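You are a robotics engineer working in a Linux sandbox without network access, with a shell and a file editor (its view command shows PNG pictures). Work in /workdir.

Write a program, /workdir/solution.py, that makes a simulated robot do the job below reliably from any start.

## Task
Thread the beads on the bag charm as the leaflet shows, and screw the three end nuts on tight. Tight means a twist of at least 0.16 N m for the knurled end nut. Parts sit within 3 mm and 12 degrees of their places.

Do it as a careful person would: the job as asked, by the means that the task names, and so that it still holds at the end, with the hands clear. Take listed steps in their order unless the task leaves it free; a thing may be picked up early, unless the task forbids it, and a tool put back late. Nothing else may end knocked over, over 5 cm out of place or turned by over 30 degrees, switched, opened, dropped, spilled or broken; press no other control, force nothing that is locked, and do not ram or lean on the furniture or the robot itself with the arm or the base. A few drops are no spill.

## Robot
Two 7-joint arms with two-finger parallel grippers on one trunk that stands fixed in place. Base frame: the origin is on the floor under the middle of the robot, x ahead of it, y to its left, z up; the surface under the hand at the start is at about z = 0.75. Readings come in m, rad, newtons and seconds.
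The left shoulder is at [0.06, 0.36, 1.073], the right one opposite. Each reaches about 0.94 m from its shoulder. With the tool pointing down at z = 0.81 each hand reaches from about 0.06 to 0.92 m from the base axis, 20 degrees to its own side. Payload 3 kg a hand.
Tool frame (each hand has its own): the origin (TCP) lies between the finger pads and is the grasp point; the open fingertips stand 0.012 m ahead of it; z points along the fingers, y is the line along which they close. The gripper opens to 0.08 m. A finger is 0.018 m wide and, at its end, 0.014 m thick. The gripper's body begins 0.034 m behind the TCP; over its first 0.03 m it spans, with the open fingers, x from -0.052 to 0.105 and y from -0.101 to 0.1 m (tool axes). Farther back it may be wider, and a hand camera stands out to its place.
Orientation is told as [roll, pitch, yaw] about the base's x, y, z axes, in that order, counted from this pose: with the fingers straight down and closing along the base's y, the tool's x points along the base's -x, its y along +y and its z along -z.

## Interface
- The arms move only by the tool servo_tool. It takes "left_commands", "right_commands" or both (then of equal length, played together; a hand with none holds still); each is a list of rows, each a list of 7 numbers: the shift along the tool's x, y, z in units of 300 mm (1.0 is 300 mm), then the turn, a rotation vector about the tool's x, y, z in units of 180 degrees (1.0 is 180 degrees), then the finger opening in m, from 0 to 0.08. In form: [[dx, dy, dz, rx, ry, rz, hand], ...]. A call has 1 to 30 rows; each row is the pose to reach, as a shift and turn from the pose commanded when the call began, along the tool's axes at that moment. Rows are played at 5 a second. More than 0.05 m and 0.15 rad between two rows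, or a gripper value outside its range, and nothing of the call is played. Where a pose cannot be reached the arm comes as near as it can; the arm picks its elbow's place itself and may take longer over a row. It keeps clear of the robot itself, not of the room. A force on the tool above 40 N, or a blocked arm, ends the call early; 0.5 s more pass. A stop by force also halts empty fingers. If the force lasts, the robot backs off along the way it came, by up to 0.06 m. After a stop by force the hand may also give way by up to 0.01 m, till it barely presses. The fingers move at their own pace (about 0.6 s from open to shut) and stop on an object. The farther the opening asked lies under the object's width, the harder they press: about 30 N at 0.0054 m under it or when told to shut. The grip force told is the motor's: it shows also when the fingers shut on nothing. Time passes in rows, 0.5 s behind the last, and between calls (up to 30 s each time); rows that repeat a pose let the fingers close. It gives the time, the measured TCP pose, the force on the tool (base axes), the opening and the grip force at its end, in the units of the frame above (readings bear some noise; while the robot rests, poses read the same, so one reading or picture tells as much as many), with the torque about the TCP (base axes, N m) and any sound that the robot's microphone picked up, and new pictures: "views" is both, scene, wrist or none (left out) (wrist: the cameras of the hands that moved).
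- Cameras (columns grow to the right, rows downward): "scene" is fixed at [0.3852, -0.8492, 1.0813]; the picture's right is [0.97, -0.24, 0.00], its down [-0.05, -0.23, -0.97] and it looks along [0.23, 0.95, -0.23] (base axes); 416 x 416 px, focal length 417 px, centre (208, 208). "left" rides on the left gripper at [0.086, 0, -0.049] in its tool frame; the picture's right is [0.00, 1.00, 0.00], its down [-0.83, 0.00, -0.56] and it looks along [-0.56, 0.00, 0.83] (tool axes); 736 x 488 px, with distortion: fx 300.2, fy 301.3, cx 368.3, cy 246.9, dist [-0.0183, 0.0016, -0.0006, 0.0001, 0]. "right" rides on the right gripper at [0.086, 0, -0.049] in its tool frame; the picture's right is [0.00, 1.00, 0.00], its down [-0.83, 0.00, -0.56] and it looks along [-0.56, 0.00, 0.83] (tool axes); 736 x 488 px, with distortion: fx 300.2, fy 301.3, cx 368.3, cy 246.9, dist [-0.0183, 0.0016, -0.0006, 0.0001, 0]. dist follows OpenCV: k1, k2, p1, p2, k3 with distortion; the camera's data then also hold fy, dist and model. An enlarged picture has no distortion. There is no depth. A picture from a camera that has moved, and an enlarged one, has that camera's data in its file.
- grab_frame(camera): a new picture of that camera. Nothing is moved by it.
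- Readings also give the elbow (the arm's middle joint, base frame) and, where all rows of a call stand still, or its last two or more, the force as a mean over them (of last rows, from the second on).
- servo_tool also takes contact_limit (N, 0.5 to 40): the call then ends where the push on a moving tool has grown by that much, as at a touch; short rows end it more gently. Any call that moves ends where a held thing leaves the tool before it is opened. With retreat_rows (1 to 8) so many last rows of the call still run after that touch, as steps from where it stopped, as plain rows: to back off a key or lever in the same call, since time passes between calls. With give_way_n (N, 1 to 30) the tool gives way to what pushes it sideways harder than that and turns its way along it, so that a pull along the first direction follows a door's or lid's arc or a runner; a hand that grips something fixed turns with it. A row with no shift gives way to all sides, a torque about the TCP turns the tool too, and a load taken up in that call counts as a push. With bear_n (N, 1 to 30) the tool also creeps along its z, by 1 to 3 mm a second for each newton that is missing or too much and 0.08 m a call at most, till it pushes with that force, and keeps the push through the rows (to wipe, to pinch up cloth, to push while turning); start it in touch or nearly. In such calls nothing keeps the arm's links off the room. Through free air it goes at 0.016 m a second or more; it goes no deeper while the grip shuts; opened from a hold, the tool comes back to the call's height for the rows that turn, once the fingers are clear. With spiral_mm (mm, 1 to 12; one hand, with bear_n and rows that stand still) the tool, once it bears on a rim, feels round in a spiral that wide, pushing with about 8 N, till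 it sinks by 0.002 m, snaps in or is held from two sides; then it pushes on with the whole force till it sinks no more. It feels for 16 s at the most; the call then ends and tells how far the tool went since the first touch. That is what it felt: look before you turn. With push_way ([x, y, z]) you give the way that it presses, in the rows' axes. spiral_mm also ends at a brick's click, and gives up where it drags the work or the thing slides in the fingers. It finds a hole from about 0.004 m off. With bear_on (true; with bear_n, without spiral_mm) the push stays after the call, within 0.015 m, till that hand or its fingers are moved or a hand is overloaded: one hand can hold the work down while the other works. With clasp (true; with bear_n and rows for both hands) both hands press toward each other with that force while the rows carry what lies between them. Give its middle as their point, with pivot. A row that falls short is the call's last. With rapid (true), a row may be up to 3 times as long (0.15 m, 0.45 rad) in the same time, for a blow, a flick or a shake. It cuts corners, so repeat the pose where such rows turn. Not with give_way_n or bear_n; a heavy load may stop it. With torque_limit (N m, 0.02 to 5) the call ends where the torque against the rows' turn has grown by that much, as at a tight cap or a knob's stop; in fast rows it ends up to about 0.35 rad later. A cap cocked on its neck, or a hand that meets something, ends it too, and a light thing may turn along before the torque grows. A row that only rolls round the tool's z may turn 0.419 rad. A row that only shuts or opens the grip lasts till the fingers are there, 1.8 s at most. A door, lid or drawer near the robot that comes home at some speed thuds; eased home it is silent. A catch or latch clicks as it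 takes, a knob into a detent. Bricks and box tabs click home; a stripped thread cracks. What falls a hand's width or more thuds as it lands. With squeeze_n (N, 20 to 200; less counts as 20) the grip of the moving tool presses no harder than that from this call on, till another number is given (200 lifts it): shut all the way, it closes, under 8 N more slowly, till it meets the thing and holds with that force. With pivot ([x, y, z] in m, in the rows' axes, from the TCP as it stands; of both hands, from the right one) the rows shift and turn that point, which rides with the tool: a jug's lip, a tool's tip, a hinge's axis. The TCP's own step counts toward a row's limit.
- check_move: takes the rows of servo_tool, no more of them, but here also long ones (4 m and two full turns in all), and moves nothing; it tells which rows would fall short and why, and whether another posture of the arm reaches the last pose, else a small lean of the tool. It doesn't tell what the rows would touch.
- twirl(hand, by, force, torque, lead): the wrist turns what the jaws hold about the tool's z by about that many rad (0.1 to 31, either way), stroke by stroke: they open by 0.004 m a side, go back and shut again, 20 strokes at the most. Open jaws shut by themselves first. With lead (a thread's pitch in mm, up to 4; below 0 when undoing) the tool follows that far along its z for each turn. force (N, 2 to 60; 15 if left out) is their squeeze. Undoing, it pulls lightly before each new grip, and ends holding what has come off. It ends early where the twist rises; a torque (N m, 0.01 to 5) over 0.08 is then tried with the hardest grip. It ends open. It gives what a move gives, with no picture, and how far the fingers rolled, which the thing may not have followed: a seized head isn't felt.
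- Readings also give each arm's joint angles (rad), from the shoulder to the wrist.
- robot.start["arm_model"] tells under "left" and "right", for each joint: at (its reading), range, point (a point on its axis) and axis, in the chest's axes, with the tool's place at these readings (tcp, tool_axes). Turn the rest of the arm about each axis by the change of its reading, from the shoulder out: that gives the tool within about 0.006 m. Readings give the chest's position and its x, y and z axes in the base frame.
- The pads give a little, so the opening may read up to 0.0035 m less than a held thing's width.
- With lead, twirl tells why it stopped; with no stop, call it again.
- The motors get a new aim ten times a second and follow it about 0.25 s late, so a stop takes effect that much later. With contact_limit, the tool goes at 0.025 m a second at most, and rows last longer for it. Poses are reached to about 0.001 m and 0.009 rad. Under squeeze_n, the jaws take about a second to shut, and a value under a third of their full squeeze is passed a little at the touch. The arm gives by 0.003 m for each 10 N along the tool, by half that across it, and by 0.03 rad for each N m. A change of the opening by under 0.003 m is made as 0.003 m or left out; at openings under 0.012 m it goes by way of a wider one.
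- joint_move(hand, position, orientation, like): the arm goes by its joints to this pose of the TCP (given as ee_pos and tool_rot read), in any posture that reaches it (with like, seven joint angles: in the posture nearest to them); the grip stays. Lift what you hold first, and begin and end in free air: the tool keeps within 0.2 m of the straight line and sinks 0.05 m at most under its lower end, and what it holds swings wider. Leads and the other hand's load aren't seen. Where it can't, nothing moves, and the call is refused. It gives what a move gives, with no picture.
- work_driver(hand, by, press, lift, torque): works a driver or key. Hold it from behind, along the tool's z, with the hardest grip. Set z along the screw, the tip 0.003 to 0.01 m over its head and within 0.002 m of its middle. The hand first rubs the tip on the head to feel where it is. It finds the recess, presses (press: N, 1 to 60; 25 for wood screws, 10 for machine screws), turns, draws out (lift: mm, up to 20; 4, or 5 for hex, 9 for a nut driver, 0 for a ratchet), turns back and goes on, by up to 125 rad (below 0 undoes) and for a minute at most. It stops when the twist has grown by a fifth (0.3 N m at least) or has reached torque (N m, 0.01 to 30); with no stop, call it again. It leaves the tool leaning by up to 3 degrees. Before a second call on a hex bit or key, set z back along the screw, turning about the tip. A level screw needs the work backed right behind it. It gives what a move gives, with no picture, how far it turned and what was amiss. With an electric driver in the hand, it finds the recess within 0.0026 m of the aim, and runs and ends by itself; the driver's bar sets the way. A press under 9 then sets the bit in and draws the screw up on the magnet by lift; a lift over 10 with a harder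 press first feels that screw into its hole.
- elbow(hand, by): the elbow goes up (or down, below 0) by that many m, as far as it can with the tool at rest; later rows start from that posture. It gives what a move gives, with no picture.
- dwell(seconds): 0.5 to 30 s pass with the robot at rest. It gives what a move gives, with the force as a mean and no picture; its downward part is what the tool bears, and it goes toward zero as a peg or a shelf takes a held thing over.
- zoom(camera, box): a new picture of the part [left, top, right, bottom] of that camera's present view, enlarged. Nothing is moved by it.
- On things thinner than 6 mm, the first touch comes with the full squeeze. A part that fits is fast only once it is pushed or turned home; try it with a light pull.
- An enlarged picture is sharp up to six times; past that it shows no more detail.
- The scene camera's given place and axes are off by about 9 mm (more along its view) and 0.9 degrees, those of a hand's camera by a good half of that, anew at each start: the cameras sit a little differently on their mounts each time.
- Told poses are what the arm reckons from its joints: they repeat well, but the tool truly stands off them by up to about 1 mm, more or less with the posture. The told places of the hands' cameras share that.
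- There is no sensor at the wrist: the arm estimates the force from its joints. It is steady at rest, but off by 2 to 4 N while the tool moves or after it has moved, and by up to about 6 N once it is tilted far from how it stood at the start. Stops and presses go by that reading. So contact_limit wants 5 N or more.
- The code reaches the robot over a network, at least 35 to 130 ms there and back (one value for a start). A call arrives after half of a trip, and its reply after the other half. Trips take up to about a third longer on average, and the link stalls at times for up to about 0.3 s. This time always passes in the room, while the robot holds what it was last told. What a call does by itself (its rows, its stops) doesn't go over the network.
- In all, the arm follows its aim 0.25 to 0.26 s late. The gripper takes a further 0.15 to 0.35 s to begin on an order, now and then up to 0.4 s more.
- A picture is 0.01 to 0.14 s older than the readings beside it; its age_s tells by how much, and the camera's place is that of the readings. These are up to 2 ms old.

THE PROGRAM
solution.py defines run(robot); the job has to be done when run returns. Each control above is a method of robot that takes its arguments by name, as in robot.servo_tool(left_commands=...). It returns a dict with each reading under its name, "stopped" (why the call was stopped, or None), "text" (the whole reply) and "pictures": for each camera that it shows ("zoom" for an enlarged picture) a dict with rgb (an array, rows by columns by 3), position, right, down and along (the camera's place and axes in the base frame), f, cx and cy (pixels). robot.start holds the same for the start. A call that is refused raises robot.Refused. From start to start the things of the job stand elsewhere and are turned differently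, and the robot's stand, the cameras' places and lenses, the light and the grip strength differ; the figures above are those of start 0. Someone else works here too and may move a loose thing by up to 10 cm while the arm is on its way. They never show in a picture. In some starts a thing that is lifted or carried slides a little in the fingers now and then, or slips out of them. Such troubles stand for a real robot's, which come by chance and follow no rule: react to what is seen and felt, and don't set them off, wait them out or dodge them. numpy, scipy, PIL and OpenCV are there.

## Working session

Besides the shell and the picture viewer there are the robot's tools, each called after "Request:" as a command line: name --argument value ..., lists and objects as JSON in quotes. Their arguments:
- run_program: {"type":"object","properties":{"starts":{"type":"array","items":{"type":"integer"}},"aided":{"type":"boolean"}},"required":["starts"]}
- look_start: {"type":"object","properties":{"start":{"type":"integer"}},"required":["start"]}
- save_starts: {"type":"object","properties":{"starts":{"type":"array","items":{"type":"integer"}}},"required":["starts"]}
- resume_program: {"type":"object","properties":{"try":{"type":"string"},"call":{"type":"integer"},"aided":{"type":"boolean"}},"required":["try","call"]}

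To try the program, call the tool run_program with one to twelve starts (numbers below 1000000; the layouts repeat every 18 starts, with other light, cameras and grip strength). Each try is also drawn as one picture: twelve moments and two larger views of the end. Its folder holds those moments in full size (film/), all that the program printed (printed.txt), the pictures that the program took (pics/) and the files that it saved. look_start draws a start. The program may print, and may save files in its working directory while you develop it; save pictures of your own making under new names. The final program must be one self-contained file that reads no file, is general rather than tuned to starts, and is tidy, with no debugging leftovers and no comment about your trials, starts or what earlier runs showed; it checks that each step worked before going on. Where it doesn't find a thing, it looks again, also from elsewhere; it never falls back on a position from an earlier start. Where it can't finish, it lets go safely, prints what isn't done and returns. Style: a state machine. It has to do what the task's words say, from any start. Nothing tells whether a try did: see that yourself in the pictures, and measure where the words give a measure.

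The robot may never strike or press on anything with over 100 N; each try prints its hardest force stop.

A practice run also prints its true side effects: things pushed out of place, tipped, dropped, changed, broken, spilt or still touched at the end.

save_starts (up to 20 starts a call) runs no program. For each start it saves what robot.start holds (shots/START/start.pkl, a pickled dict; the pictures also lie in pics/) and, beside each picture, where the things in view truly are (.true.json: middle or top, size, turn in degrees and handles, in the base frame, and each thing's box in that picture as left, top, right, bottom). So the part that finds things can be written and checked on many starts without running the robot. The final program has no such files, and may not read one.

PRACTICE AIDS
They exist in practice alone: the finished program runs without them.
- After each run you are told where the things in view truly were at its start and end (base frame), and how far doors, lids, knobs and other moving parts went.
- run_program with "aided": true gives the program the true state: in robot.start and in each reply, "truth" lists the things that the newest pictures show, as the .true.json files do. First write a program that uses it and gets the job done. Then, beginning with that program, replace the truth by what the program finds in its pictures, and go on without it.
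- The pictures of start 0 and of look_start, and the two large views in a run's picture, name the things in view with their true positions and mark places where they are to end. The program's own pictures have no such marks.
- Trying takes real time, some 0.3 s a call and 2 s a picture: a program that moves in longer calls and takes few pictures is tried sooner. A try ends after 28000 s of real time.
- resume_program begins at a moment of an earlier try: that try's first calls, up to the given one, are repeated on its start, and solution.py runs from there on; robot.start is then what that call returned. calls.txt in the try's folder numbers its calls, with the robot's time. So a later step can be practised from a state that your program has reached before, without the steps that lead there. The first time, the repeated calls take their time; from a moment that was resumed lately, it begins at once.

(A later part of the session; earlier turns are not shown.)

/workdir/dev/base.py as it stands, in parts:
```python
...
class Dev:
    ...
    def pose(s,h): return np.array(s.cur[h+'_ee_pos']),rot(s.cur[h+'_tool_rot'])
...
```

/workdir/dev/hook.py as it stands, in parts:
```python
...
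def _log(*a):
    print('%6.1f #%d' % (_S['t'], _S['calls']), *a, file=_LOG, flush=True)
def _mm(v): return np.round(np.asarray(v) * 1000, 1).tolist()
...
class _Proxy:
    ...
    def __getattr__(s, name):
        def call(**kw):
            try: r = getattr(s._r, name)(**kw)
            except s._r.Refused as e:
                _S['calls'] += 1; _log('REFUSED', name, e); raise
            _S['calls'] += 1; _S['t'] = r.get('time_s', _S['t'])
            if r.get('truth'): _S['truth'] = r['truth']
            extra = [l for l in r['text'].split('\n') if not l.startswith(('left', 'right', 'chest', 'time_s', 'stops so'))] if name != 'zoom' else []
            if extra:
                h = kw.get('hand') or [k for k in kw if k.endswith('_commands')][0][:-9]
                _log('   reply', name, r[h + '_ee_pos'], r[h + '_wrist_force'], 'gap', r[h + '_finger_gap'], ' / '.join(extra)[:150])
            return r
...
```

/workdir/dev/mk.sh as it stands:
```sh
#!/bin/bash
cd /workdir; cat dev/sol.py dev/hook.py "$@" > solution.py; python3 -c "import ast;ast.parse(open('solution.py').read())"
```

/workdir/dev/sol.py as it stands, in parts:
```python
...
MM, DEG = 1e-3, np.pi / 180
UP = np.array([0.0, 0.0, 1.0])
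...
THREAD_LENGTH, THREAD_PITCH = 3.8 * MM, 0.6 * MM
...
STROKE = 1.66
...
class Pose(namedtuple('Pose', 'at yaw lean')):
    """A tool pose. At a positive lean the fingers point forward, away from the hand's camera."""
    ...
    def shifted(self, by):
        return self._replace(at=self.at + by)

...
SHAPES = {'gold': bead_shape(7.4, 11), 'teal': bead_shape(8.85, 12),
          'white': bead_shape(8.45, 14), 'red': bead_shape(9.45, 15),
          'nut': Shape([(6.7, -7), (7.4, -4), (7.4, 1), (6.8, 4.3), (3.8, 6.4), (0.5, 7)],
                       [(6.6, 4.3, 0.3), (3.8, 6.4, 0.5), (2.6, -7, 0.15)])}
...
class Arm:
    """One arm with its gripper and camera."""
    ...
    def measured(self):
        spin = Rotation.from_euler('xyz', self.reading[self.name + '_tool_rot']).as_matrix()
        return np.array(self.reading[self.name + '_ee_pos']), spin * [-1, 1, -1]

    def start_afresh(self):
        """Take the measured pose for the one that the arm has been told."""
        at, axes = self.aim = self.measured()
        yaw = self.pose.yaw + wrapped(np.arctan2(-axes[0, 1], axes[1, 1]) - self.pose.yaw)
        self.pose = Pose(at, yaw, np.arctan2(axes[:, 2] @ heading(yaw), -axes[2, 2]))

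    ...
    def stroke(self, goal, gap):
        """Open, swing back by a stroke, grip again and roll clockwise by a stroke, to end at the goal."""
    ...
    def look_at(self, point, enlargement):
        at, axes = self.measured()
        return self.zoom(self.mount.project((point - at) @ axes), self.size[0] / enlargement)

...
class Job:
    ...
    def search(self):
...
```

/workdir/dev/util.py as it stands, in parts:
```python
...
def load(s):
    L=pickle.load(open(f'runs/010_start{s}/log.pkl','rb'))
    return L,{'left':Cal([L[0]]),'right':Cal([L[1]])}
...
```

```bash
cd /workdir; cat > dev/x_stroke.py <<'E'


def run(robot):
    global _LOG
    _LOG = open('log.txt', 'w'); _S['t0'] = _time.time()
    r = robot.start
    _log({k: r[k] for k in r if k.startswith('left') and 'joint' not in k})
    P = _Proxy(robot)
    if 'left' not in r['pictures']:
        r['pictures'].update(P.grab_frame(camera='left')['pictures'])
    arm = Arm(P, 'left', 1)
    tip = np.array([0.6595, 0.0171, 0.8533])
    arm.pose = Pose(tip, -np.pi / 2 - STROKE / 2, 0); arm.start_afresh()
    def nut():
        arm.look_at(tip, 4)
        t = min([t for t in _S['truth'] if 'nut' in t['name']], key=lambda t: np.linalg.norm(tip - t['centre']))
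        return t['centre'], t['yaw'], t['tilt']
    _log(nut())
    gap = 2 * SHAPES['nut'].radius + 4 * MM
    home = Pose(tip + 8.5 * MM * UP, - np.pi / 2 - STROKE / 2, 0.0)
    for left in np.arange(THREAD_LENGTH, 0.1 * MM, -THREAD_PITCH * STROKE / (2 * np.pi))[1:12]:
        arm.stroke(home.shifted(left * UP), gap)
        R = arm.reading
        _log('gap', arm.opening, 'grip', R['left_grip_force'], 'F', R['left_wrist_force'], 'T', R['left_ft_torque'], 'miss', _mm(arm.measured()[0] - arm.pose.at), 'rot', R['left_tool_rot'], nut())
E
dev/mk.sh dev/x_stroke.py; python3 -c "
import pickle;s=pickle.load(open('/workdir/shots/0/start.pkl','rb'));print(s.keys())" 2>&1 | tail -1
```

```text
dict_keys(['stopped', 'text', 'time_s', 'left_ee_pos', 'left_tool_rot', 'left_wrist_force', 'left_ft_torque', 'left_finger_gap', 'left_grip_force', 'left_joint angles', 'left_elbow', 'right_ee_pos', 'right_tool_rot', 'right_wrist_force', 'right_ft_torque', 'right_finger_gap', 'right_grip_force', 'right_joint angles', 'right_elbow', 'chest position', 'chest axes', 'pictures', 'arm_model'])
```

Request:
resume_program --try "016_start13" --call 274 --aided true

```text
start 13: the program crashed; ended at 406 s after 1 calls; force stops 0; side effects: charm bead is still touched; charm tip is still touched; picture: runs/017_start13/film.png
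truly, at the start (base frame, m): barrel bead middle [0.715, 0.228, 0.767], turned 95.0 degrees; barrel bead middle [0.777, -0.097, 0.768], turned 163.0 degrees; barrel bead middle [0.535, 0.228, 0.769], turned -164.0 degrees; barrel bead middle [0.6, -0.181, 0.768], turned -3.0 degrees; barrel bead middle [0.662, 0.17, 0.767], turned 113.0 degrees; barrel bead middle [0.643, -0.074, 0.769], turned 162.0 degrees; barrel bead middle [0.718, 0.346, 0.758], turned -178.0 degrees; barrel bead middle [0.682, -0.19, 0.767], turned -149.0 degrees; barrel bead middle [0.665, 0.218, 0.768], turned 180.0 degrees; barrel bead middle [0.554, -0.062, 0.769], turned 140.0 degrees; knurled end nut middle [0.556, 0.194, 0.769], turned 150.0 degrees; knurled end nut middle [0.576, 0.082, 0.769], turned 141.0 degrees; knurled end nut middle [0.566, -0.121, 0.769], turned 105.0 degrees; pink t-shirt middle [0.625, -0.488, 0.776], its own corners (two of the hem, then the upper outer ends) [[0.57, -0.511, 0.756], [0.596, -0.464, 0.752], [0.634, -0.521, 0.751], [0.624, -0.342, 0.757]], the middle of its top edge [0.665, -0.45, 0.752], 20% lying open; charm bar middle [0.66, 0.05, 0.817], turned -90.0 degrees; charm work board middle [0.65, 0.05, 0.779], turned -90.0 degrees
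truly, at the end (base frame, m): barrel bead middle [0.658, 0.051, 0.828], turned 92.0 degrees; barrel bead middle [0.659, 0.086, 0.827], turned -149.0 degrees; barrel bead middle [0.658, 0.086, 0.84], turned -163.0 degrees; barrel bead middle [0.658, 0.015, 0.827], turned 83.0 degrees; barrel bead middle [0.66, 0.085, 0.816], turned 126.0 degrees; barrel bead middle [0.658, 0.05, 0.841], turned 166.0 degrees; barrel bead middle [0.657, 0.05, 0.855], turned 164.0 degrees; barrel bead middle [0.66, 0.015, 0.816], turned -138.0 degrees; barrel bead middle [0.659, 0.051, 0.816], turned 155.0 degrees; barrel bead middle [0.657, 0.016, 0.841], turned 94.0 degrees; knurled end nut middle [0.556, 0.194, 0.769], turned 150.0 degrees; knurled end nut middle [0.576, 0.082, 0.769], turned 141.0 degrees; knurled end nut middle [0.657, 0.016, 0.858], turned 35.0 degrees; charm bar middle [0.659, 0.051, 0.818], turned -90.0 degrees; charm work board middle [0.65, 0.05, 0.779], turned -90.0 degrees; bag charm leaflet middle [0.916, 0.0, 0.883], turned -90.0 degrees
Traceback (most recent call last):
  File "solution.py", line 1344, in run
    r['pictures'].update(P.grab_frame(camera='left')['pictures'])
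                         ~~~~~~~~~~~~^^^^^^^^^^^^^^^
  File "solution.py", line 1264, in call
    h = kw.get('hand') or [k for k in kw if k.endswith('_commands')][0][:-9]
                          ~~~~~~~~~~~~~~~~~~~~~~~~~~~~~~~~~~~~~~~~~~^^^
IndexError: list index out of range
```

```bash
cd /workdir; cat runs/017_start13/log.txt | cut -c1-600; sed -i "s/if name != 'zoom' else \[\]/if name not in ('zoom', 'grab_frame') else []/" dev/hook.py; dev/mk.sh dev/x_stroke.py
```

```text
   0.0 #0 {'left_ee_pos': [0.6588, 0.0175, 0.8576], 'left_tool_rot': [0.004, -0.005, -2.41], 'left_wrist_force': [3.0, -0.6, -0.8], 'left_ft_torque': [-0.28, 0.02, -0.14], 'left_finger_gap': 0.0156, 'left_grip_force': 21.7, 'left_elbow': [0.323, 0.2908, 1.2529]}
```

Request:
resume_program --try "016_start13" --call 274 --aided true

```text
start 13: the program ran to its end; ended at 449 s after 24 calls; force stops 0; side effects: charm tip is still touched; picture: runs/018_start13/film.png
truly, at the start (base frame, m): barrel bead middle [0.715, 0.228, 0.767], turned 95.0 degrees; barrel bead middle [0.777, -0.097, 0.768], turned 163.0 degrees; barrel bead middle [0.535, 0.228, 0.769], turned -164.0 degrees; barrel bead middle [0.6, -0.181, 0.768], turned -3.0 degrees; barrel bead middle [0.662, 0.17, 0.767], turned 113.0 degrees; barrel bead middle [0.643, -0.074, 0.769], turned 162.0 degrees; barrel bead middle [0.718, 0.346, 0.758], turned -178.0 degrees; barrel bead middle [0.682, -0.19, 0.767], turned -149.0 degrees; barrel bead middle [0.665, 0.218, 0.768], turned 180.0 degrees; barrel bead middle [0.554, -0.062, 0.769], turned 140.0 degrees; knurled end nut middle [0.556, 0.194, 0.769], turned 150.0 degrees; knurled end nut middle [0.576, 0.082, 0.769], turned 141.0 degrees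; knurled end nut middle [0.566, -0.121, 0.769], turned 105.0 degrees; pink t-shirt middle [0.625, -0.488, 0.776], its own corners (two of the hem, then the upper outer ends) [[0.57, -0.511, 0.756], [0.596, -0.464, 0.752], [0.634, -0.521, 0.751], [0.624, -0.342, 0.757]], the middle of its top edge [0.665, -0.45, 0.752], 20% lying open; charm bar middle [0.66, 0.05, 0.817], turned -90.0 degrees; charm work board middle [0.65, 0.05, 0.779], turned -90.0 degrees
truly, at the end (base frame, m): barrel bead middle [0.659, 0.051, 0.828], turned 93.0 degrees; barrel bead middle [0.66, 0.086, 0.827], turned -150.0 degrees; barrel bead middle [0.659, 0.086, 0.84], turned -163.0 degrees; barrel bead middle [0.66, 0.016, 0.827], turned 87.0 degrees; barrel bead middle [0.66, 0.086, 0.816], turned 126.0 degrees; barrel bead middle [0.659, 0.051, 0.841], turned 167.0 degrees; barrel bead middle [0.658, 0.051, 0.855], turned 166.0 degrees; barrel bead middle [0.659, 0.016, 0.816], turned -138.0 degrees; barrel bead middle [0.659, 0.051, 0.816], turned 155.0 degrees; barrel bead middle [0.659, 0.016, 0.84], turned 101.0 degrees; knurled end nut middle [0.556, 0.194, 0.769], turned 150.0 degrees; knurled end nut middle [0.576, 0.082, 0.769], turned 141.0 degrees; knurled end nut middle [0.658, 0.015, 0.856], turned 109.0 degrees; charm bar middle [0.659, 0.05, 0.818], turned -90.0 degrees; charm work board middle [0.65, 0.05, 0.779], turned -90.0 degrees; bag charm leaflet middle [0.916, 0.0, 0.883], turned -90.0 degrees
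```

```bash
cd /workdir; cat runs/018_start13/log.txt | tail -n +2 | cut -c1-220
```

```text
   0.0 #2 ([0.657, 0.016, 0.858], 35.0, 3)
 410.3 #4 gap 0.0136 grip 21.8 F [2.2, -1.0, -2.2] T [-0.2, 0.21, -0.08] miss [-0.2, 0.4, -0.2] rot [-0.002, -0.004, -2.396] ([0.658, 0.016, 0.858], -68.0, 2)
 414.3 #6 gap 0.0136 grip 22.2 F [3.2, -1.2, -2.2] T [-0.22, 0.05, -0.12] miss [0.2, 0.4, -0.2] rot [-0.002, -0.002, -2.4] ([0.658, 0.016, 0.858], -161.0, 2)
 418.6 #8 gap 0.0136 grip 22.0 F [3.0, -0.8, -0.8] T [-0.05, -0.03, -0.09] miss [0.1, 0.2, -0.6] rot [-0.002, -0.003, -2.398] ([0.658, 0.015, 0.858], 109.0, 2)
 422.2 #10 gap 0.0136 grip 21.6 F [4.4, -1.6, -2.8] T [-0.16, 0.12, -0.04] miss [-0.3, 0.1, 0.0] rot [0.0, -0.002, -2.402] ([0.658, 0.016, 0.858], 19.0, 2)
 426.2 #12 gap 0.0136 grip 21.9 F [3.4, -2.1, -1.4] T [-0.25, -0.16, 0.01] miss [-0.3, 0.0, -0.0] rot [-0.002, 0.0, -2.402] ([0.658, 0.016, 0.857], -71.0, 2)
 430.1 #14 gap 0.0136 grip 21.9 F [4.2, -0.2, -1.4] T [-0.26, 0.02, -0.01] miss [0.3, 0.2, -0.2] rot [-0.002, -0.002, -2.395] ([0.658, 0.016, 0.858], -161.0, 2)
 433.9 #16 gap 0.0136 grip 22.0 F [3.9, -0.6, 0.0] T [-0.22, 0.11, -0.17] miss [-0.1, -0.1, 0.3] rot [-0.002, 0.002, -2.396] ([0.658, 0.015, 0.857], 109.0, 2)
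 438.0 #18 gap 0.0136 grip 22.1 F [1.2, -1.6, -1.7] T [-0.11, 0.01, -0.05] miss [-0.1, -0.2, 0.4] rot [-0.003, -0.004, -2.398] ([0.658, 0.016, 0.857], 19.0, 2)
 441.8 #20 gap 0.0136 grip 21.9 F [0.9, -0.9, -1.8] T [-0.25, -0.06, -0.1] miss [0.0, 0.0, 0.3] rot [-0.002, -0.004, -2.393] ([0.658, 0.016, 0.857], -71.0, 2)
 445.4 #22 gap 0.0136 grip 21.4 F [3.5, -0.6, -0.8] T [-0.11, 0.08, 0.05] miss [0.0, 0.2, 0.2] rot [-0.002, -0.005, -2.399] ([0.658, 0.016, 0.856], -161.0, 2)
 449.2 #24 gap 0.0136 grip 21.8 F [2.6, -0.2, -1.2] T [-0.37, -0.17, -0.17] miss [-0.3, 0.1, -0.3] rot [-0.002, 0.002, -2.398] ([0.658, 0.015, 0.856], 109.0, 2)
```

```bash
cd /workdir; for s in 0 1 3 4 5 7 9 10 13 14 15 17; do echo "== $s"; grep "SETBACK\|REFUSED" runs/016_start$s/log.txt | cut -c1-170 | head -5; done; echo; grep -n -m1 "SETBACK" runs/016_start10/log.txt | cut -d: -f1 | { read n; sed -n "$((n-8)),$((n+22))p" runs/016_start10/log.txt | cut -c1-200; }
```

```text
== 0
 454.2 #298    SETBACK the left arm falls short of its aim
 537.6 #354    SETBACK the fingers came down on something
 563.7 #372    SETBACK the left arm was stopped: stopped in row 17 (left hand): the arm was blocked; the commanded pose is now the measured one
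 563.7 #373 REFUSED servo_tool 0.0878 is not a number from 0 to 0.08
 563.7 #374 REFUSED servo_tool 0.0878 is not a number from 0 to 0.08
== 1
  50.6 #36    SETBACK the fingers did not close on the gold part
== 3
  45.2 #36    SETBACK the fingers did not close on the gold part
== 4
 469.3 #302    SETBACK the right arm falls short of its aim
 493.5 #316    SETBACK the fingers came down on something
 541.9 #349    SETBACK the tip of the right pin is not seen
 571.5 #367    SETBACK the tip of the right pin is not seen
 601.6 #385    SETBACK the tip of the right pin is not seen
== 5
== 7
== 9
 853.9 #432    SETBACK the left arm falls short of its aim
 859.5 #435    SETBACK the left arm was stopped: stopped in row 10 (left hand): the held thing left the tool; the commanded pose is now the measured one
== 10
 138.4 #88    SETBACK the left arm was stopped: stopped in row 8 (left hand): the held thing left the tool; the commanded pose is now the measured one
 940.4 #495    SETBACK the left arm falls short of its aim
 945.5 #498    SETBACK the left arm was stopped: stopped in row 8 (left hand): the force on the tool passed its limit at 55 N (the readings are from after the stop); the 
 950.0 #501    SETBACK the left arm was stopped: stopped in row 5 (left hand): the held thing left the tool; the commanded pose is now the measured one
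 953.1 #503    SETBACK the nut part has slipped out
== 13
 406.1 #274    SETBACK the nut has left the pin
== 14
 512.0 #337    SETBACK the right arm falls short of its aim
 539.0 #354    SETBACK the right arm was stopped: stopped in row 9 (right hand): the held thing left the tool; the commanded pose is now the measured one
 584.3 #388    SETBACK the left arm was stopped: stopped in row 12 (left hand): the arm was blocked; the commanded pose is now the measured one
 584.3 #389 REFUSED servo_tool 0.0879 is not a number from 0 to 0.08
 584.3 #390 REFUSED servo_tool 0.0879 is not a number from 0 to 0.08
== 15
== 17

 119.4 #76    lower left 0.0 miss [-0.2, 0.1, 0.0] F [-0.8, 0.6, 1.0] gap 0.0133
 122.7 #78 INSPECT   
 126.0 #82    part gold [747.2, 225.6, 767.3] axis [0.0, 0.0, 1.0] score 1.15 moved [0.7, -0.5, -0.2] bottom 761.8 TRUE gold tilt 0 err [0.2, -1.4, 0.3]
 126.0 #82 PICK   
 126.0 #82    grasp left [747.2, 225.6, 775.1] yaw 60 lean 0 direct in tool [0.0, 0.0, 7.8] room 18.7 stretch 0.619
 132.6 #85    lower left 0.0 miss [0.1, 0.0, 0.1] F [-0.1, -0.5, 0.9] gap 0.0214
 136.2 #87 ALIGN  left 
 138.4 #88    reply servo_tool [0.7439, 0.2067, 0.8672] [-1.2, 0.2, 2.1] gap 0.0 stopped in row 8 (left hand): the held thing left the tool; the commanded pose is now the measured one
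 138.4 #88    SETBACK the left arm was stopped: stopped in row 8 (left hand): the held thing left the tool; the commanded pose is now the measured one
 138.4 #88 RECOVER   
 141.2 #90 SEARCH   
 150.3 #101    board [746.8, 101.8, 0.8] 0.19
 150.3 #101    found 13 w/n(30,252)0.96 w/n(75,244)0.92 n/w(-73,-54)0.85 g(-2,118)0.84 t(26,-226)0.83 n/w(-45,56)0.81 r(64,-82)0.80 n/w(-70,0)0.76 t(55,-268)0.76 n/w(-149,-82)0.75 t(124,92)0.75 g(142,
 150.3 #101 CHOOSE (1, 'gold')  real 201
 150.3 #101 INSPECT   
 162.1 #106    part gold [747.3, 220.8, 766.4] axis [0.0, 0.0, 1.0] score 1.25 moved [2.7, 1.0, -2.6] bottom 760.9 TRUE gold tilt 0 err [0.3, -0.2, -0.6]
 162.1 #106 PICK   
 162.1 #106    grasp left [747.3, 220.8, 774.2] yaw -45 lean 0 direct in tool [0.0, 0.0, 7.8] room 11.2 stretch 0.620
 168.2 #109    lower left 0.0 miss [0.4, 0.4, -0.3] F [0.3, 0.2, 0.1] gap 0.0232
 171.2 #111 ALIGN  left 
 175.5 #115    tip 2 [760.2, 135.8, 853.0] 0.84 TRUE err tool [0.5, 0.7, 1.0]
 175.5 #116    in hand gold [-0.4, 1.0, 8.0] axis [-0.0, -0.01, -1.0] score 0.79 expected [-0.4, -0.0, 8.0] [0.0, -0.01, -1.0] gap 0.0133 TRUE gold tilt 0 err [0.3, -0.3, -0.8]
 175.5 #116 THREAD   
 180.7 #118    lower left 0.0 miss [-0.0, -0.1, -0.0] F [0.2, -1.4, 1.2] gap 0.0133
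 181.9 #119 CONFIRM (1, 'gold')  
 183.5 #121    on pin gold [761.2, 135.8, 812.5] axis [0.0, 0.0, 1.0] score 0.68 dz -2.0 TRUE gold tilt 0 err [1.2, -0.2, -2.5]
 183.5 #121 CHOOSE (0, 'teal')  real 253
 183.5 #121 INSPECT   
 188.8 #125    part teal [876.3, 195.1, 766.6] axis [0.0, 0.0, 1.0] score 1.13 moved [5.6, 1.1, -2.4] bottom 760.6 TRUE teal tilt 0 err [0.3, 0.1, -1.4]
 188.8 #125 PICK   
 188.8 #125    grasp left [878.2, 194.5, 775.7] yaw -15 lean 15 staged in tool [4.3, -0.0, 8.3] room 25.6 stretch 0.707
```

```bash
cd /workdir; for s in 1 3; do grep -n -m1 "SETBACK" runs/016_start$s/log.txt | cut -d: -f1 | { read n; sed -n "$((n-7)),$((n+12))p" runs/016_start$s/log.txt | cut -c1-230; }; echo; done
```

```text
  31.9 #27    found 13 w/n(-82,218)0.97 w/n(-46,192)0.95 n/w(-140,-76)0.90 t(-10,192)0.89 t(24,-92)0.89 t(-32,-78)0.87 g(44,160)0.86 n/w(-84,-102)0.85 n/w(-83,16)0.84 n/w(-74,54)0.84 g(82,112)0.83 r(110,-120)0.77 g(-121,-222)0.73
  31.9 #27 CHOOSE (-1, 'gold')  real 44
  31.9 #27 INSPECT   
  43.0 #32    part gold [626.2, -173.2, 766.6] axis [0.0, 0.0, 1.0] score 1.12 moved [1.6, -0.7, -2.4] bottom 761.1 TRUE gold tilt 0 err [-0.8, -0.2, -0.4]
  43.0 #32 PICK   
  43.0 #32    grasp right [626.2, -173.2, 774.4] yaw 45 lean 0 direct in tool [0.0, 0.0, 7.8] room 44.3 stretch 0.516
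  49.2 #35    lower left 0.0 miss [0.3, -0.5, -0.0] F [1.1, 1.4, -0.1] gap 0.0228
  50.6 #36    SETBACK the fingers did not close on the gold part
  50.6 #36 RECOVER   
  53.4 #38 SEARCH   
  63.9 #49    board [747.6, 50.2, -1.7] 0.23
  63.9 #49    found 17 w/n(-46,192)0.97 w/n(-82,218)0.96 n/w(-140,-78)0.91 t(-32,-78)0.89 n/w(-83,-104)0.89 t(-9,192)0.88 g(44,160)0.88 n/w(-73,54)0.87 n/w(-84,16)0.85 g(82,112)0.85 t(26,-96)0.84 g(-44,-200)0.83 r(112,-122)0.73 n/
  63.9 #49 CHOOSE (-1, 'gold')  real 85
  63.9 #49 INSPECT   
  75.3 #54    part gold [705.5, -150.2, 767.2] axis [0.0, 0.0, 1.0] score 1.17 moved [2.3, -0.5, -1.8] bottom 761.7 TRUE gold tilt 0 err [-1.5, -0.2, 0.2]
  75.3 #54 PICK   
  75.3 #54    grasp right [705.5, -150.2, 775.0] yaw 60 lean 0 direct in tool [0.0, 0.0, 7.8] room 43.9 stretch 0.598
  81.6 #57    lower left 0.0 miss [0.4, 0.3, 0.2] F [-0.1, 2.1, -0.6] gap 0.0218
  84.5 #59 ALIGN  right 
  89.3 #63    tip 2 [758.9, 15.0, 853.4] 0.86 TRUE err tool [0.7, 0.8, 0.6]

  27.6 #27    found 14 w/n(-13,256)0.94 w/n(101,249)0.92 t(17,142)0.88 n/w(-153,-102)0.87 t(-57,-258)0.86 n/w(-70,-116)0.85 t(28,-198)0.85 g(22,188)0.85 n/w(-82,110)0.83 n/w(-69,-2)0.80 r(108,-220)0.77 g(145,140)0.76 g(38,-268)0.7
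  27.6 #27 CHOOSE (-1, 'gold')  real 40
  27.6 #27 INSPECT   
  38.1 #32    part gold [691.0, -272.9, 767.1] axis [0.0, 0.0, 1.0] score 1.07 moved [4.8, -6.6, -1.9] bottom 761.6 TRUE gold tilt 0 err [0.0, 0.1, 0.1]
  38.1 #32 PICK   
  38.1 #32    grasp right [691.0, -272.9, 774.9] yaw 30 lean 0 direct in tool [0.0, 0.0, 7.8] room 26.6 stretch 0.556
  44.1 #35    lower left 0.0 miss [0.2, -0.2, 0.1] F [0.5, -0.9, -0.4] gap 0.0216
  45.2 #36    SETBACK the fingers did not close on the gold part
  45.2 #36 RECOVER   
  48.0 #38 SEARCH   
  58.0 #49    board [648.0, 2.5, 1.2] 0.21
  58.0 #49    found 15 w/n(102,248)0.91 w/n(-14,256)0.91 g(21,188)0.88 t(17,140)0.87 t(28,-198)0.84 g(61,-196)0.82 n/w(-156,-106)0.81 t(-58,-258)0.80 n/w(-82,110)0.80 n/w(-70,-2)0.79 n/w(-69,-118)0.77 r(108,-222)0.73 g(144,140)0.7
  58.0 #49 CHOOSE (-1, 'gold')  real 80
  58.0 #49 INSPECT   
  69.0 #54    part gold [711.3, -194.1, 767.4] axis [0.0, 0.0, 1.0] score 1.13 moved [1.1, -0.7, -1.6] bottom 761.9 TRUE gold tilt 0 err [-0.7, -0.1, 0.4]
  69.0 #54 PICK   
  69.0 #54    grasp right [711.3, -194.1, 775.2] yaw 45 lean 0 direct in tool [0.0, 0.0, 7.8] room 6.1 stretch 0.591
  74.9 #57    lower left 0.0 miss [-0.1, 0.2, -0.2] F [0.2, -0.6, -0.3] gap 0.0218
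  77.5 #59 ALIGN  right 
  82.1 #63    tip 2 [659.8, -34.4, 853.9] 0.86 TRUE err tool [-0.4, 0.5, 0.1]
```

```bash
cd /workdir; for s in 0 14; do grep -n -m1 "blocked" runs/016_start$s/log.txt | cut -d: -f1 | { read n; sed -n "$((n-14)),$((n+1))p" runs/016_start$s/log.txt | cut -c1-330; }; echo; done; sed -n '366,374p' runs/016_start0/calls.txt; sed -n '383,389p' runs/016_start14/calls.txt
```

```text
 532.3 #352    grasp right [578.8, -128.9, 779.8] yaw 30 lean 0 direct in tool [0.0, 0.0, 8.0] room 2.5 stretch 0.488
 537.6 #354    reply servo_tool [0.5793, -0.1292, 0.7872] [1.1, 1.1, -0.2] gap 0.0213 stopped in row 8 (right hand): the force on the tool changed by as much as was asked; the commanded pose now lies on the row's line, as far along as t
 537.6 #354    lower left 3.4 miss [-0.3, -0.5, -0.0] F [1.1, 1.1, -0.2] gap 0.0213
 537.6 #354    SETBACK the fingers came down on something
 537.6 #354 RECOVER   
 540.1 #356 SEARCH   
 548.1 #367    board [648.8, -50.3, -0.5] 0.16
 548.1 #367    found 11 n/w(-112,-71)0.78 n/w(-71,142)0.77 w/n(-81,-91)0.69 n/w(-129,-29)0.69 n/w(-72,-77)0.63 g(-115,-18)0.61 w/n(-73,-11)0.61 t(-82,-39)0.60 r(-102,-57)0.58 g(-56,-55)0.50 g(-113,2)0.48
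 548.1 #367 CHOOSE (-1, 'nut')  real 931
 548.1 #367 INSPECT   
 557.8 #371    part nut [570.5, -141.0, 770.5] axis [-0.58, -0.81, 0.0] score 0.86 moved [-6.2, -12.7, 1.5] bottom 763.1 TRUE nut tilt 89 err [-0.5, -0.0, 0.5]
 557.8 #371 PICK   
 557.8 #371    grasp right [571.1, -140.2, 780.7] yaw 55 lean 25 staged in tool [5.2, 0.0, 8.8] room 2.3 stretch 0.423
 563.7 #372    reply servo_tool [0.383, 0.3262, 0.9992] [-1.1, 0.3, -0.6] gap 0.0301 the left forearm leant on something, up to 48 N / hardest press of base, trunk or arm so far: 37 N / stopped in row 17 (left hand): the arm was blocke
 563.7 #372    SETBACK the left arm was stopped: stopped in row 17 (left hand): the arm was blocked; the commanded pose is now the measured one
 563.7 #372 RECOVER   

 551.0 #367    found 14 n/w(-64,138)0.88 n/w(-56,22)0.86 n/w(-150,-88)0.79 n/w(-88,-126)0.77 n/w(-128,-122)0.73 n/w(-96,-140)0.72 n/w(-86,-52)0.65 r(-116,-106)0.63 t(-108,-92)0.59 g(-136,-76)0.54 g(-73,-104)0.49 g(-60,-96)0.45 g(-136,-48)0.41 w/n(-104,228)0.41
 551.0 #367 CHOOSE (-1, 'nut')  real 928
 551.0 #367 INSPECT   
 564.0 #372    part nut [654.4, -139.8, 771.9] axis [-0.52, -0.86, 0.0] score 0.86 moved [-9.5, -14.3, 2.9] bottom 764.5 TRUE nut tilt 89 err [-0.6, -0.8, 0.9]
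 564.0 #372 PICK   
 564.0 #372    no grasp
 564.0 #372 CHOOSE (-1, 'nut')  real 944
 564.0 #372 INSPECT   
 568.5 #376    part white [664.4, -60.5, 772.4] axis [-0.01, 1.0, 0.0] score 0.50 moved [-1.4, -9.0, 3.4] bottom 763.9 TRUE teal tilt 90 err [18.4, 25.5, 2.4]
 568.5 #376 SEARCH   
 579.1 #387    board [751.3, 1.2, 3.0] 0.21
 579.1 #387    found 18 n/w(-64,138)0.90 n/w(-55,22)0.90 n/w(-89,-128)0.77 n/w(-150,-92)0.72 n/w(-128,-124)0.71 t(-106,-86)0.66 t(-78,-116)0.63 r(-115,-110)0.63 n/w(-85,-52)0.60 g(-136,-66)0.54 n/w(-104,228)0.48 n/w(140,44)0.46 n/w(139,-82)0.46 n/w(128,104)0.44 w/n(27,-68)0.43 g(-60,-98)0.43 w/n(28,66)0.42 n/w(-104,250)0.41
 579.1 #387 CHOOSE (-1, 'nut')  real 965
 579.1 #387 INSPECT   
 584.3 #388    reply servo_tool [0.3832, 0.3577, 1.0194] [0.3, -0.3, -1.0] gap 0.0799 the left forearm leant on something, up to 80 N / stopped in row 12 (left hand): the arm was blocked; the commanded pose is now the measured one
 584.3 #388    SETBACK the left arm was stopped: stopped in row 12 (left hand): the arm was blocked; the commanded pose is now the measured one

366 548.3 s zoom
367 548.4 s zoom
368 556.4 s servo_tool
369 556.4 s zoom
370 557.8 s servo_tool
371 557.9 s zoom
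372 563.7 s servo_tool
373 565.6 s servo_tool
374 567.1 s servo_tool
383 579.1 s servo_tool
384 579.1 s zoom
385 579.2 s zoom
386 579.2 s zoom
387 579.3 s zoom
388 584.3 s servo_tool
389 586.2 s servo_tool
```

View /workdir/runs/016_start14/film.png

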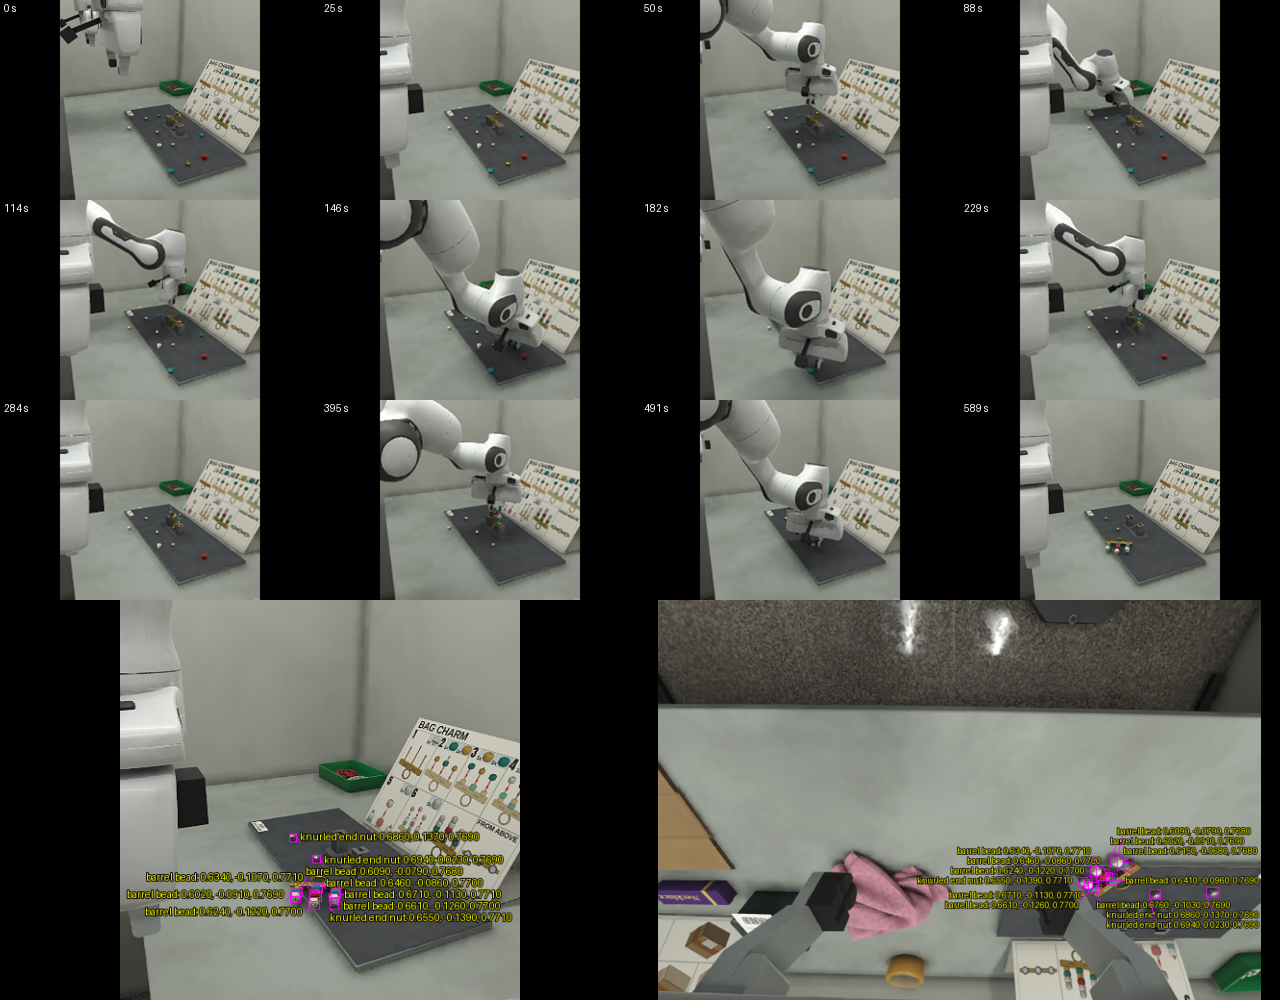

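```bash
cd /workdir; cat > dev/x_show.py <<'E'


def run(robot):
    r = robot.start
    print({k: r[k] for k in r if 'joint' in k or 'elbow' in k or 'ee_pos' in k})
    robot.grab_frame(camera='scene'); robot.grab_frame(camera='left')
E
dev/mk.sh dev/x_show.py; python3 - <<'E'
import pickle
s=pickle.load(open('/workdir/shots/0/start.pkl','rb'))
for j in s['arm_model']['left']['joints'] if 'joints' in s['arm_model']['left'] else s['arm_model']['left'].items(): print(j)
E
```

```text
('at', [0.36477, 0.03438, 0.07697, 2.09108, -0.00314, 1.017, 0.44384])
('range', [[-2.86234, 2.86234], [-1.72788, 1.72788], [-2.86234, 2.86234], [0.10472, 3.03687], [-2.86234, 2.86234], [-0.57596, 3.12414], [-3.64774, 2.07694]])
('point', [[0.06, 0.36, 0.0], [0.06, 0.36, 0.0], [0.0702, 0.3561, 0.3158], [0.1447, 0.3209, 0.313], [0.4789, 0.1624, 0.1809], [0.4789, 0.1624, 0.1809], [0.5583, 0.1247, 0.0738]])
('axis', [[0.0, 0.0, -1.0], [0.3568, 0.9342, 0.0], [-0.0322, 0.0123, -0.9994], [0.4276, 0.904, -0.0027], [-0.7679, 0.3648, 0.5266], [0.4291, 0.9033, 0.0], [0.0007, -0.0003, 1.0]])
('slides', [False, False, False, False, False, False, False])
('tcp', [0.5583, 0.1247, -0.0262])
('tool_axes', [[-1.0, -0.0004, 0.0007], [-0.0004, 1.0, 0.0003], [-0.0007, 0.0003, -1.0]])
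```

Request:
resume_program --try "016_start14" --call 388

```text
start 14: the program ran to its end; ended at 584 s after 2 calls; force stops 0; side effects: charm bar tipped; picture: runs/019_start14/film.png
truly, at the start (base frame, m): barrel bead middle [0.841, 0.1, 0.767], turned -155.0 degrees; barrel bead middle [0.833, -0.089, 0.768], turned -8.0 degrees; barrel bead middle [0.592, 0.1, 0.758], turned -76.0 degrees; barrel bead middle [0.622, -0.23, 0.768], turned -66.0 degrees; barrel bead middle [0.85, 0.136, 0.767], turned 158.0 degrees; barrel bead middle [0.756, -0.213, 0.769], turned -90.0 degrees; barrel bead middle [0.711, 0.29, 0.757], turned -96.0 degrees; barrel bead middle [0.689, -0.221, 0.767], turned 21.0 degrees; barrel bead middle [0.754, 0.146, 0.768], turned -39.0 degrees; barrel bead middle [0.647, -0.093, 0.769], turned -56.0 degrees; knurled end nut middle [0.686, 0.137, 0.769], turned 146.0 degrees; knurled end nut middle [0.68, 0.0, 0.769], turned -90.0 degrees; knurled end nut middle [0.695, -0.107, 0.769], turned 35.0 degrees
truly, at the end (base frame, m): barrel bead middle [0.641, -0.096, 0.769], turned -30.0 degrees; barrel bead middle [0.646, -0.086, 0.77], turned 149.0 degrees; barrel bead middle [0.624, -0.122, 0.77], turned -31.0 degrees; barrel bead middle [0.671, -0.113, 0.771], turned -31.0 degrees; barrel bead middle [0.615, -0.068, 0.768], turned -25.0 degrees; barrel bead middle [0.634, -0.107, 0.771], turned -30.0 degrees; barrel bead middle [0.602, -0.091, 0.769], turned -32.0 degrees; barrel bead middle [0.676, -0.103, 0.769], turned 149.0 degrees; barrel bead middle [0.609, -0.079, 0.768], turned -20.0 degrees; barrel bead middle [0.661, -0.126, 0.77], turned -31.0 degrees; knurled end nut middle [0.686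, 0.137, 0.769], turned 146.0 degrees; knurled end nut middle [0.694, 0.023, 0.769], turned -99.0 degrees; knurled end nut middle [0.655, -0.139, 0.771], turned 94.0 degrees
{'left_ee_pos': [0.3833, 0.3576, 1.0195], 'left_joint angles': [0.756, -0.855, -0.74, 2.784, -0.592, 1.15, 0.489], 'left_elbow': [-0.0461, 0.5371, 1.326], 'right_ee_pos': [0.36, -0.3797, 1.0201], 'right_joint angles': [0.255, -0.794, -0.332, 2.876, -0.276, 1.047, 0.159], 'right_elbow': [-0.0991, -0.4288, 1.35], "left joints allow a turn about the tool's z of": [4.538, -2.967]}
```

```bash
cd /workdir; ls runs/019_start14/pics; cat runs/019_start14/pics/*scene.json; python3 - <<'E'
import cv2,glob,numpy as np
ims=[cv2.resize(cv2.imread(f'shots/{s}/pics/000_scene.png'),(260,260)) for s in range(18) if glob.glob(f'shots/{s}/pics/000_scene.png')]
print(len(ims))
while len(ims)%6: ims.append(ims[0]*0)
cv2.imwrite('dev/v1.png',np.vstack([np.hstack(ims[i:i+6]) for i in range(0,len(ims),6)]))
E
```

```text
437_scene.json
437_scene.png
438_left.json
438_left.png
{"position": [0.3514, -0.7045, 1.1994], "right": [0.9098, -0.415, 0.0], "down": [-0.1489, -0.3264, -0.9334], "along": [0.3874, 0.8493, -0.3588], "f": 445.5, "cx": 208.0, "cy": 208.0, "age_s": 0.079}18
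```

View /workdir/dev/v1.png

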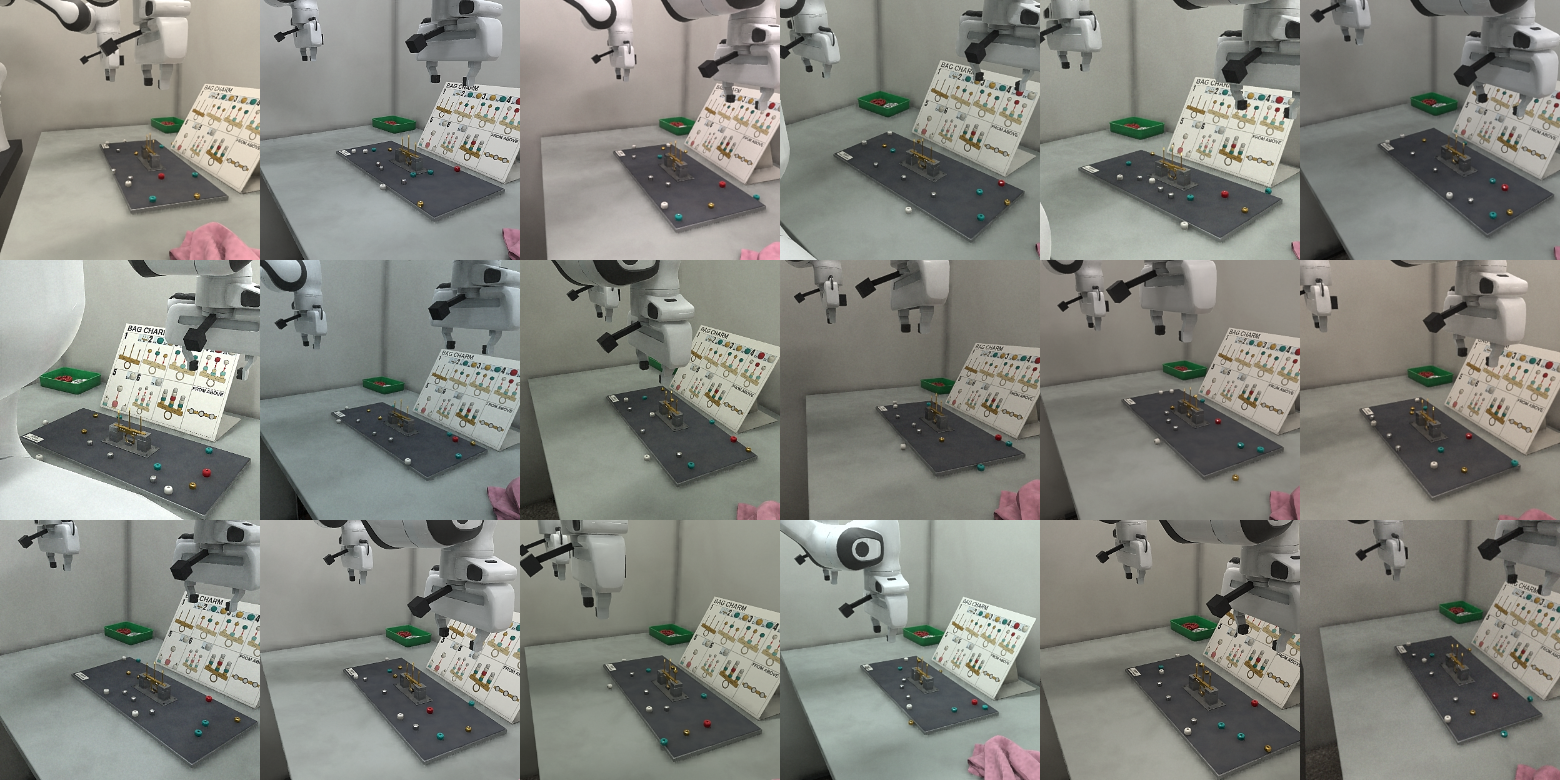

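```bash
cd /workdir; python3 - <<'E'
import json,numpy as np
def bp(j,u,v,z=0.75):
    c=json.load(open(j)); d=np.array(c['along'])+np.array(c['right'])*(u-c['cx'])/c['f']+np.array(c['down'])*(v-c['cy'])/c['f']
    p=np.array(c['position']); return np.round(p+d*(z-p[2])/d[2],2)
print(14,bp('runs/019_start14/pics/437_scene.json',70,205),bp('runs/019_start14/pics/437_scene.json',208,185))
k=416/260
for s,pts in {0:[(33,131),(150,125)],2:[(27,135),(130,125)],8:[(9,115),(100,103)],9:[(27,135),(130,130)],17:[(20,108),(120,100)]}.items():
    t=[x for x in json.load(open(f'shots/{s}/pics/000_scene.true.json')) if 'board' in x['name']] if isinstance(json.load(open(f'shots/{s}/pics/000_scene.true.json')),list) else None
    print(s,[bp(f'shots/{s}/pics/000_scene.json',u*k,v*k) for u,v in pts], t and t[0]['centre'])
E
python3 - <<'E'
import pickle,numpy as np
for s in range(18):
    r=pickle.load(open(f'/workdir/shots/{s}/start.pkl','rb'))
    print(s,r['left_ee_pos'],r['left_elbow'],r['right_ee_pos'],r['right_elbow'],r['chest position'])
E
```

```text
14 [0.49 0.54 0.75] [0.92 0.55 0.75]
0 [array([0.2 , 0.6 , 0.75]), array([0.86, 0.59, 0.75])] None
2 [array([0.3 , 0.69, 0.75]), array([0.82, 0.67, 0.75])] None
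8 [array([0.31, 0.74, 0.75]), array([0.79, 0.73, 0.75])] None
9 [array([0.35, 0.66, 0.75]), array([0.84, 0.58, 0.75])] None
17 [array([0.28, 0.79, 0.75]), array([0.77, 0.7 , 0.75])] None
0 [0.5582, 0.1247, 1.0468] [0.1449, 0.3208, 1.3859] [0.569, -0.3554, 1.0567] [0.111, -0.3591, 1.396] [-0.0003, 0.0, 1.073]
1 [0.5519, 0.3691, 1.1123] [0.0789, 0.3611, 1.3991] [0.6567, -0.2212, 1.0655] [0.2, -0.332, 1.367] [0.0, 0.0001, 1.0729]
2 [0.5584, 0.3443, 1.057] [0.101, 0.3591, 1.397] [0.6646, -0.1981, 1.0436] [0.2161, -0.3231, 1.358] [0.0001, 0.0001, 1.0731]
3 [0.4869, 0.2578, 1.0572] [0.0401, 0.3519, 1.3989] [0.6008, -0.2536, 1.1129] [0.1351, -0.3449, 1.39] [-0.0, -0.0, 1.0731]
4 [0.502, 0.1877, 1.0925] [0.063, 0.3488, 1.3991] [0.5748, -0.3057, 1.0474] [0.1221, -0.353, 1.3939] [0.0, 0.0001, 1.0729]
5 [0.5564, 0.2974, 1.1424] [0.0821, 0.3538, 1.399] [0.6424, -0.2074, 1.0669] [0.1901, -0.3299, 1.371] [-0.0, -0.0001, 1.0733]
6 [0.5212, 0.1794, 1.1214] [0.0779, 0.3471, 1.399] [0.5736, -0.2578, 1.036] [0.131, -0.3451, 1.392] [0.0003, -0.0, 1.0732]
7 [0.5226, 0.3535, 1.0492] [0.069, 0.36, 1.399] [0.6495, -0.1872, 1.0929] [0.195, -0.3251, 1.3679] [-0.0, 0.0, 1.073]
8 [0.5474, 0.1699, 1.0931] [0.1099, 0.3381, 1.395] [0.5168, -0.2502, 1.0485] [0.074, -0.3491, 1.399] [0.0001, -0.0001, 1.0729]
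9 [0.4576, 0.2907, 1.1068] [-0.011, 0.3582, 1.3919] [0.5692, -0.1712, 1.0822] [0.1311, -0.3328, 1.3912] [0.0002, 0.0001, 1.0731]
10 [0.5382, 0.369, 1.0498] [0.0841, 0.3599, 1.399] [0.5426, -0.1743, 1.0885] [0.1051, -0.3391, 1.396] [-0.0001, -0.0002, 1.073]
11 [0.4508, 0.2713, 1.0828] [-0.0079, 0.3559, 1.392] [0.6598, -0.1895, 1.0657] [0.2091, -0.3219, 1.362] [0.0, -0.0, 1.073]
12 [0.4935, 0.2445, 1.1359] [0.0302, 0.3539, 1.3981] [0.5969, -0.2283, 1.0986] [0.139, -0.341, 1.389] [0.0001, -0.0, 1.0731]
13 [0.5777, 0.2954, 1.0983] [0.1109, 0.3521, 1.395] [0.5722, -0.2461, 1.0501] [0.1259, -0.3439, 1.392] [0.0, -0.0, 1.0729]
14 [0.4774, 0.1917, 1.1121] [0.0331, 0.3529, 1.3979] [0.4755, -0.2313, 1.0993] [0.0221, -0.3551, 1.3971] [0.0, 0.0002, 1.0731]
15 [0.4977, 0.1698, 1.1333] [0.0573, 0.3499, 1.399] [0.5261, -0.2296, 1.0477] [0.0881, -0.347, 1.398] [-0.0001, -0.0001, 1.073]
16 [0.6078, 0.3405, 1.0801] [0.1408, 0.3569, 1.3889] [0.6402, -0.1805, 1.058] [0.195, -0.322, 1.3679] [-0.0001, -0.0001, 1.073]
17 [0.5093, 0.2845, 1.0712] [0.0529, 0.3529, 1.3992] [0.6499, -0.1881, 1.136] [0.1899, -0.3261, 1.3709] [-0.0, 0.0001, 1.0731]
```

```bash
cd /workdir; python3 - <<'E'
import pickle,glob,numpy as np,re
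rows=[];pins=[]
for f in sorted(glob.glob('runs/016_*/log.txt')):
    for l in open(f):
        if 'SETBACK' in l and 'short' in l: break
        m=re.search(r'in hand (\w+) (\[.*?\]) axis (\[.*?\]) score (\S+) expected (\[.*?\]) (\[.*?\]) gap (\S+) TRUE (\w+) tilt (\d+) err (\[.*?\])',l)
        if m:
            k,c,a,s,e,ea,g,tk,t,err=m.groups()
            rows.append((f[9:-8],k,np.array(eval(c))-eval(e),np.degrees(np.arcsin(eval(a)[0])),float(s),float(g),min(int(t),180-int(t)),np.array(eval(err))))
        m=re.search(r'#(\d+)\s+on pin (\w+) .* score (\S+) dz (\S+) TRUE (\w+) tilt (\d+) err (\[.*?\])',l)
        if m: pins.append((f[9:-8],int(m[1]),m[2],float(m[3]),float(m[4])))
for k in ('gold','teal','white','red','nut'):
    R=[r for r in rows if r[1]==k]
    d=np.array([r[2] for r in R]);e=np.array([r[7] for r in R])
    print(k,len(R),'d mean',d.mean(0).round(1),'sd',d.std(0).round(1),'max',np.abs(d).max(0).round(1),'tilt',np.percentile([abs(r[3]) for r in R],[50,90,100]).round(),'score',np.percentile([r[4] for r in R],[0,10,50]).round(2),'gap',min(r[5] for r in R),max(r[5] for r in R),'true tilt max',max(r[6] for r in R),'true err z',e[:,2].mean().round(1),e[:,2].min(),e[:,2].max())
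    P=[p for p in pins if p[2]==k]
    print('    pin score',np.percentile([p[3] for p in P],[0,10,50]).round(2),'dz',np.percentile([p[4] for p in P],[0,10,50,90,100]), sorted(P,key=lambda p:p[3])[:3])
for r in rows:
    if r[6]>2 or np.abs(r[7]).max()>2.6 or np.abs(r[2]).max()>1.3: print(r[0],r[1],r[2].round(1),round(r[3]),r[4:])
E
```

```text
gold 36 d mean [-0.3  0.2 -0.5] sd [0.3 0.6 0.4] max [1.  1.  1.4] tilt [0. 0. 5.] score [0.66 0.68 0.77] gap 0.0133 0.0144 true tilt max 1 true err z -0.8 -2.5 1.8
    pin score [0.53 0.6  0.68] dz [-4.  -2.  -1.   0.5  1.5] [('start5', 47, 'gold', 0.53, -1.0), ('start17', 46, 'gold', 0.54, -0.5), ('start13', 47, 'gold', 0.55, -2.0)]
teal 36 d mean [0.  0.2 0. ] sd [0.2 0.6 0.3] max [0.5 1.  0.7] tilt [0. 0. 5.] score [0.64 0.7  0.8 ] gap 0.0161 0.0174 true tilt max 1 true err z -0.2 -1.4 1.1
    pin score [0.74 0.77 0.87] dz [-3.5  -1.75 -0.5   0.25  1.  ] [('start13', 126, 'teal', 0.74, -0.5), ('start7', 124, 'teal', 0.74, -1.0), ('start10', 155, 'teal', 0.75, -1.0)]
white 36 d mean [-0.2  0.2 -0.3] sd [0.3 0.5 0.4] max [0.8 1.  1.2] tilt [ 0.  5. 10.] score [0.58 0.63 0.74] gap 0.0152 0.0166 true tilt max 1 true err z -0.5 -1.9 1.3
    pin score [0.86 0.91 0.97] dz [-0.5 -0.5  0.   1.   1. ] [('start3', 223, 'white', 0.86, 0.5), ('start4', 230, 'white', 0.89, 1.0), ('start4', 195, 'white', 0.9, 1.0)]
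red 12 d mean [-0.1  0.2 -0.1] sd [0.2 0.6 0.3] max [0.4 1.  0.7] tilt [0. 0. 0.] score [0.69 0.7  0.82] gap 0.0177 0.0185 true tilt max 0 true err z -0.3 -1.4 1.2
    pin score [0.87 0.88 0.93] dz [-2.5  -1.95 -1.   -0.5  -0.5 ] [('start1', 248, 'red', 0.87, -1.0), ('start15', 304, 'red', 0.88, -1.0), ('start3', 243, 'red', 0.88, -0.5)]
nut 30 d mean [-0.1  0.2 -0.1] sd [0.3 0.6 0.4] max [0.7 1.  1. ] tilt [ 7. 15. 25.] score [0.33 0.36 0.43] gap 0.0133 0.0143 true tilt max 1 true err z 0.3 -1.6 2.1
    pin score [0.38 0.71 0.83] dz [-4.5  0.2  1.   2.   2. ] [('start13', 278, 'nut', 0.38, -4.5), ('start7', 369, 'nut', 0.65, 2.0), ('start9', 412, 'nut', 0.67, -1.0)]
start7 gold [-1.  -0.5 -1.4] 0 (0.75, 0.0144, 0, array([ 0.6, -0.8, -2.3]))
```

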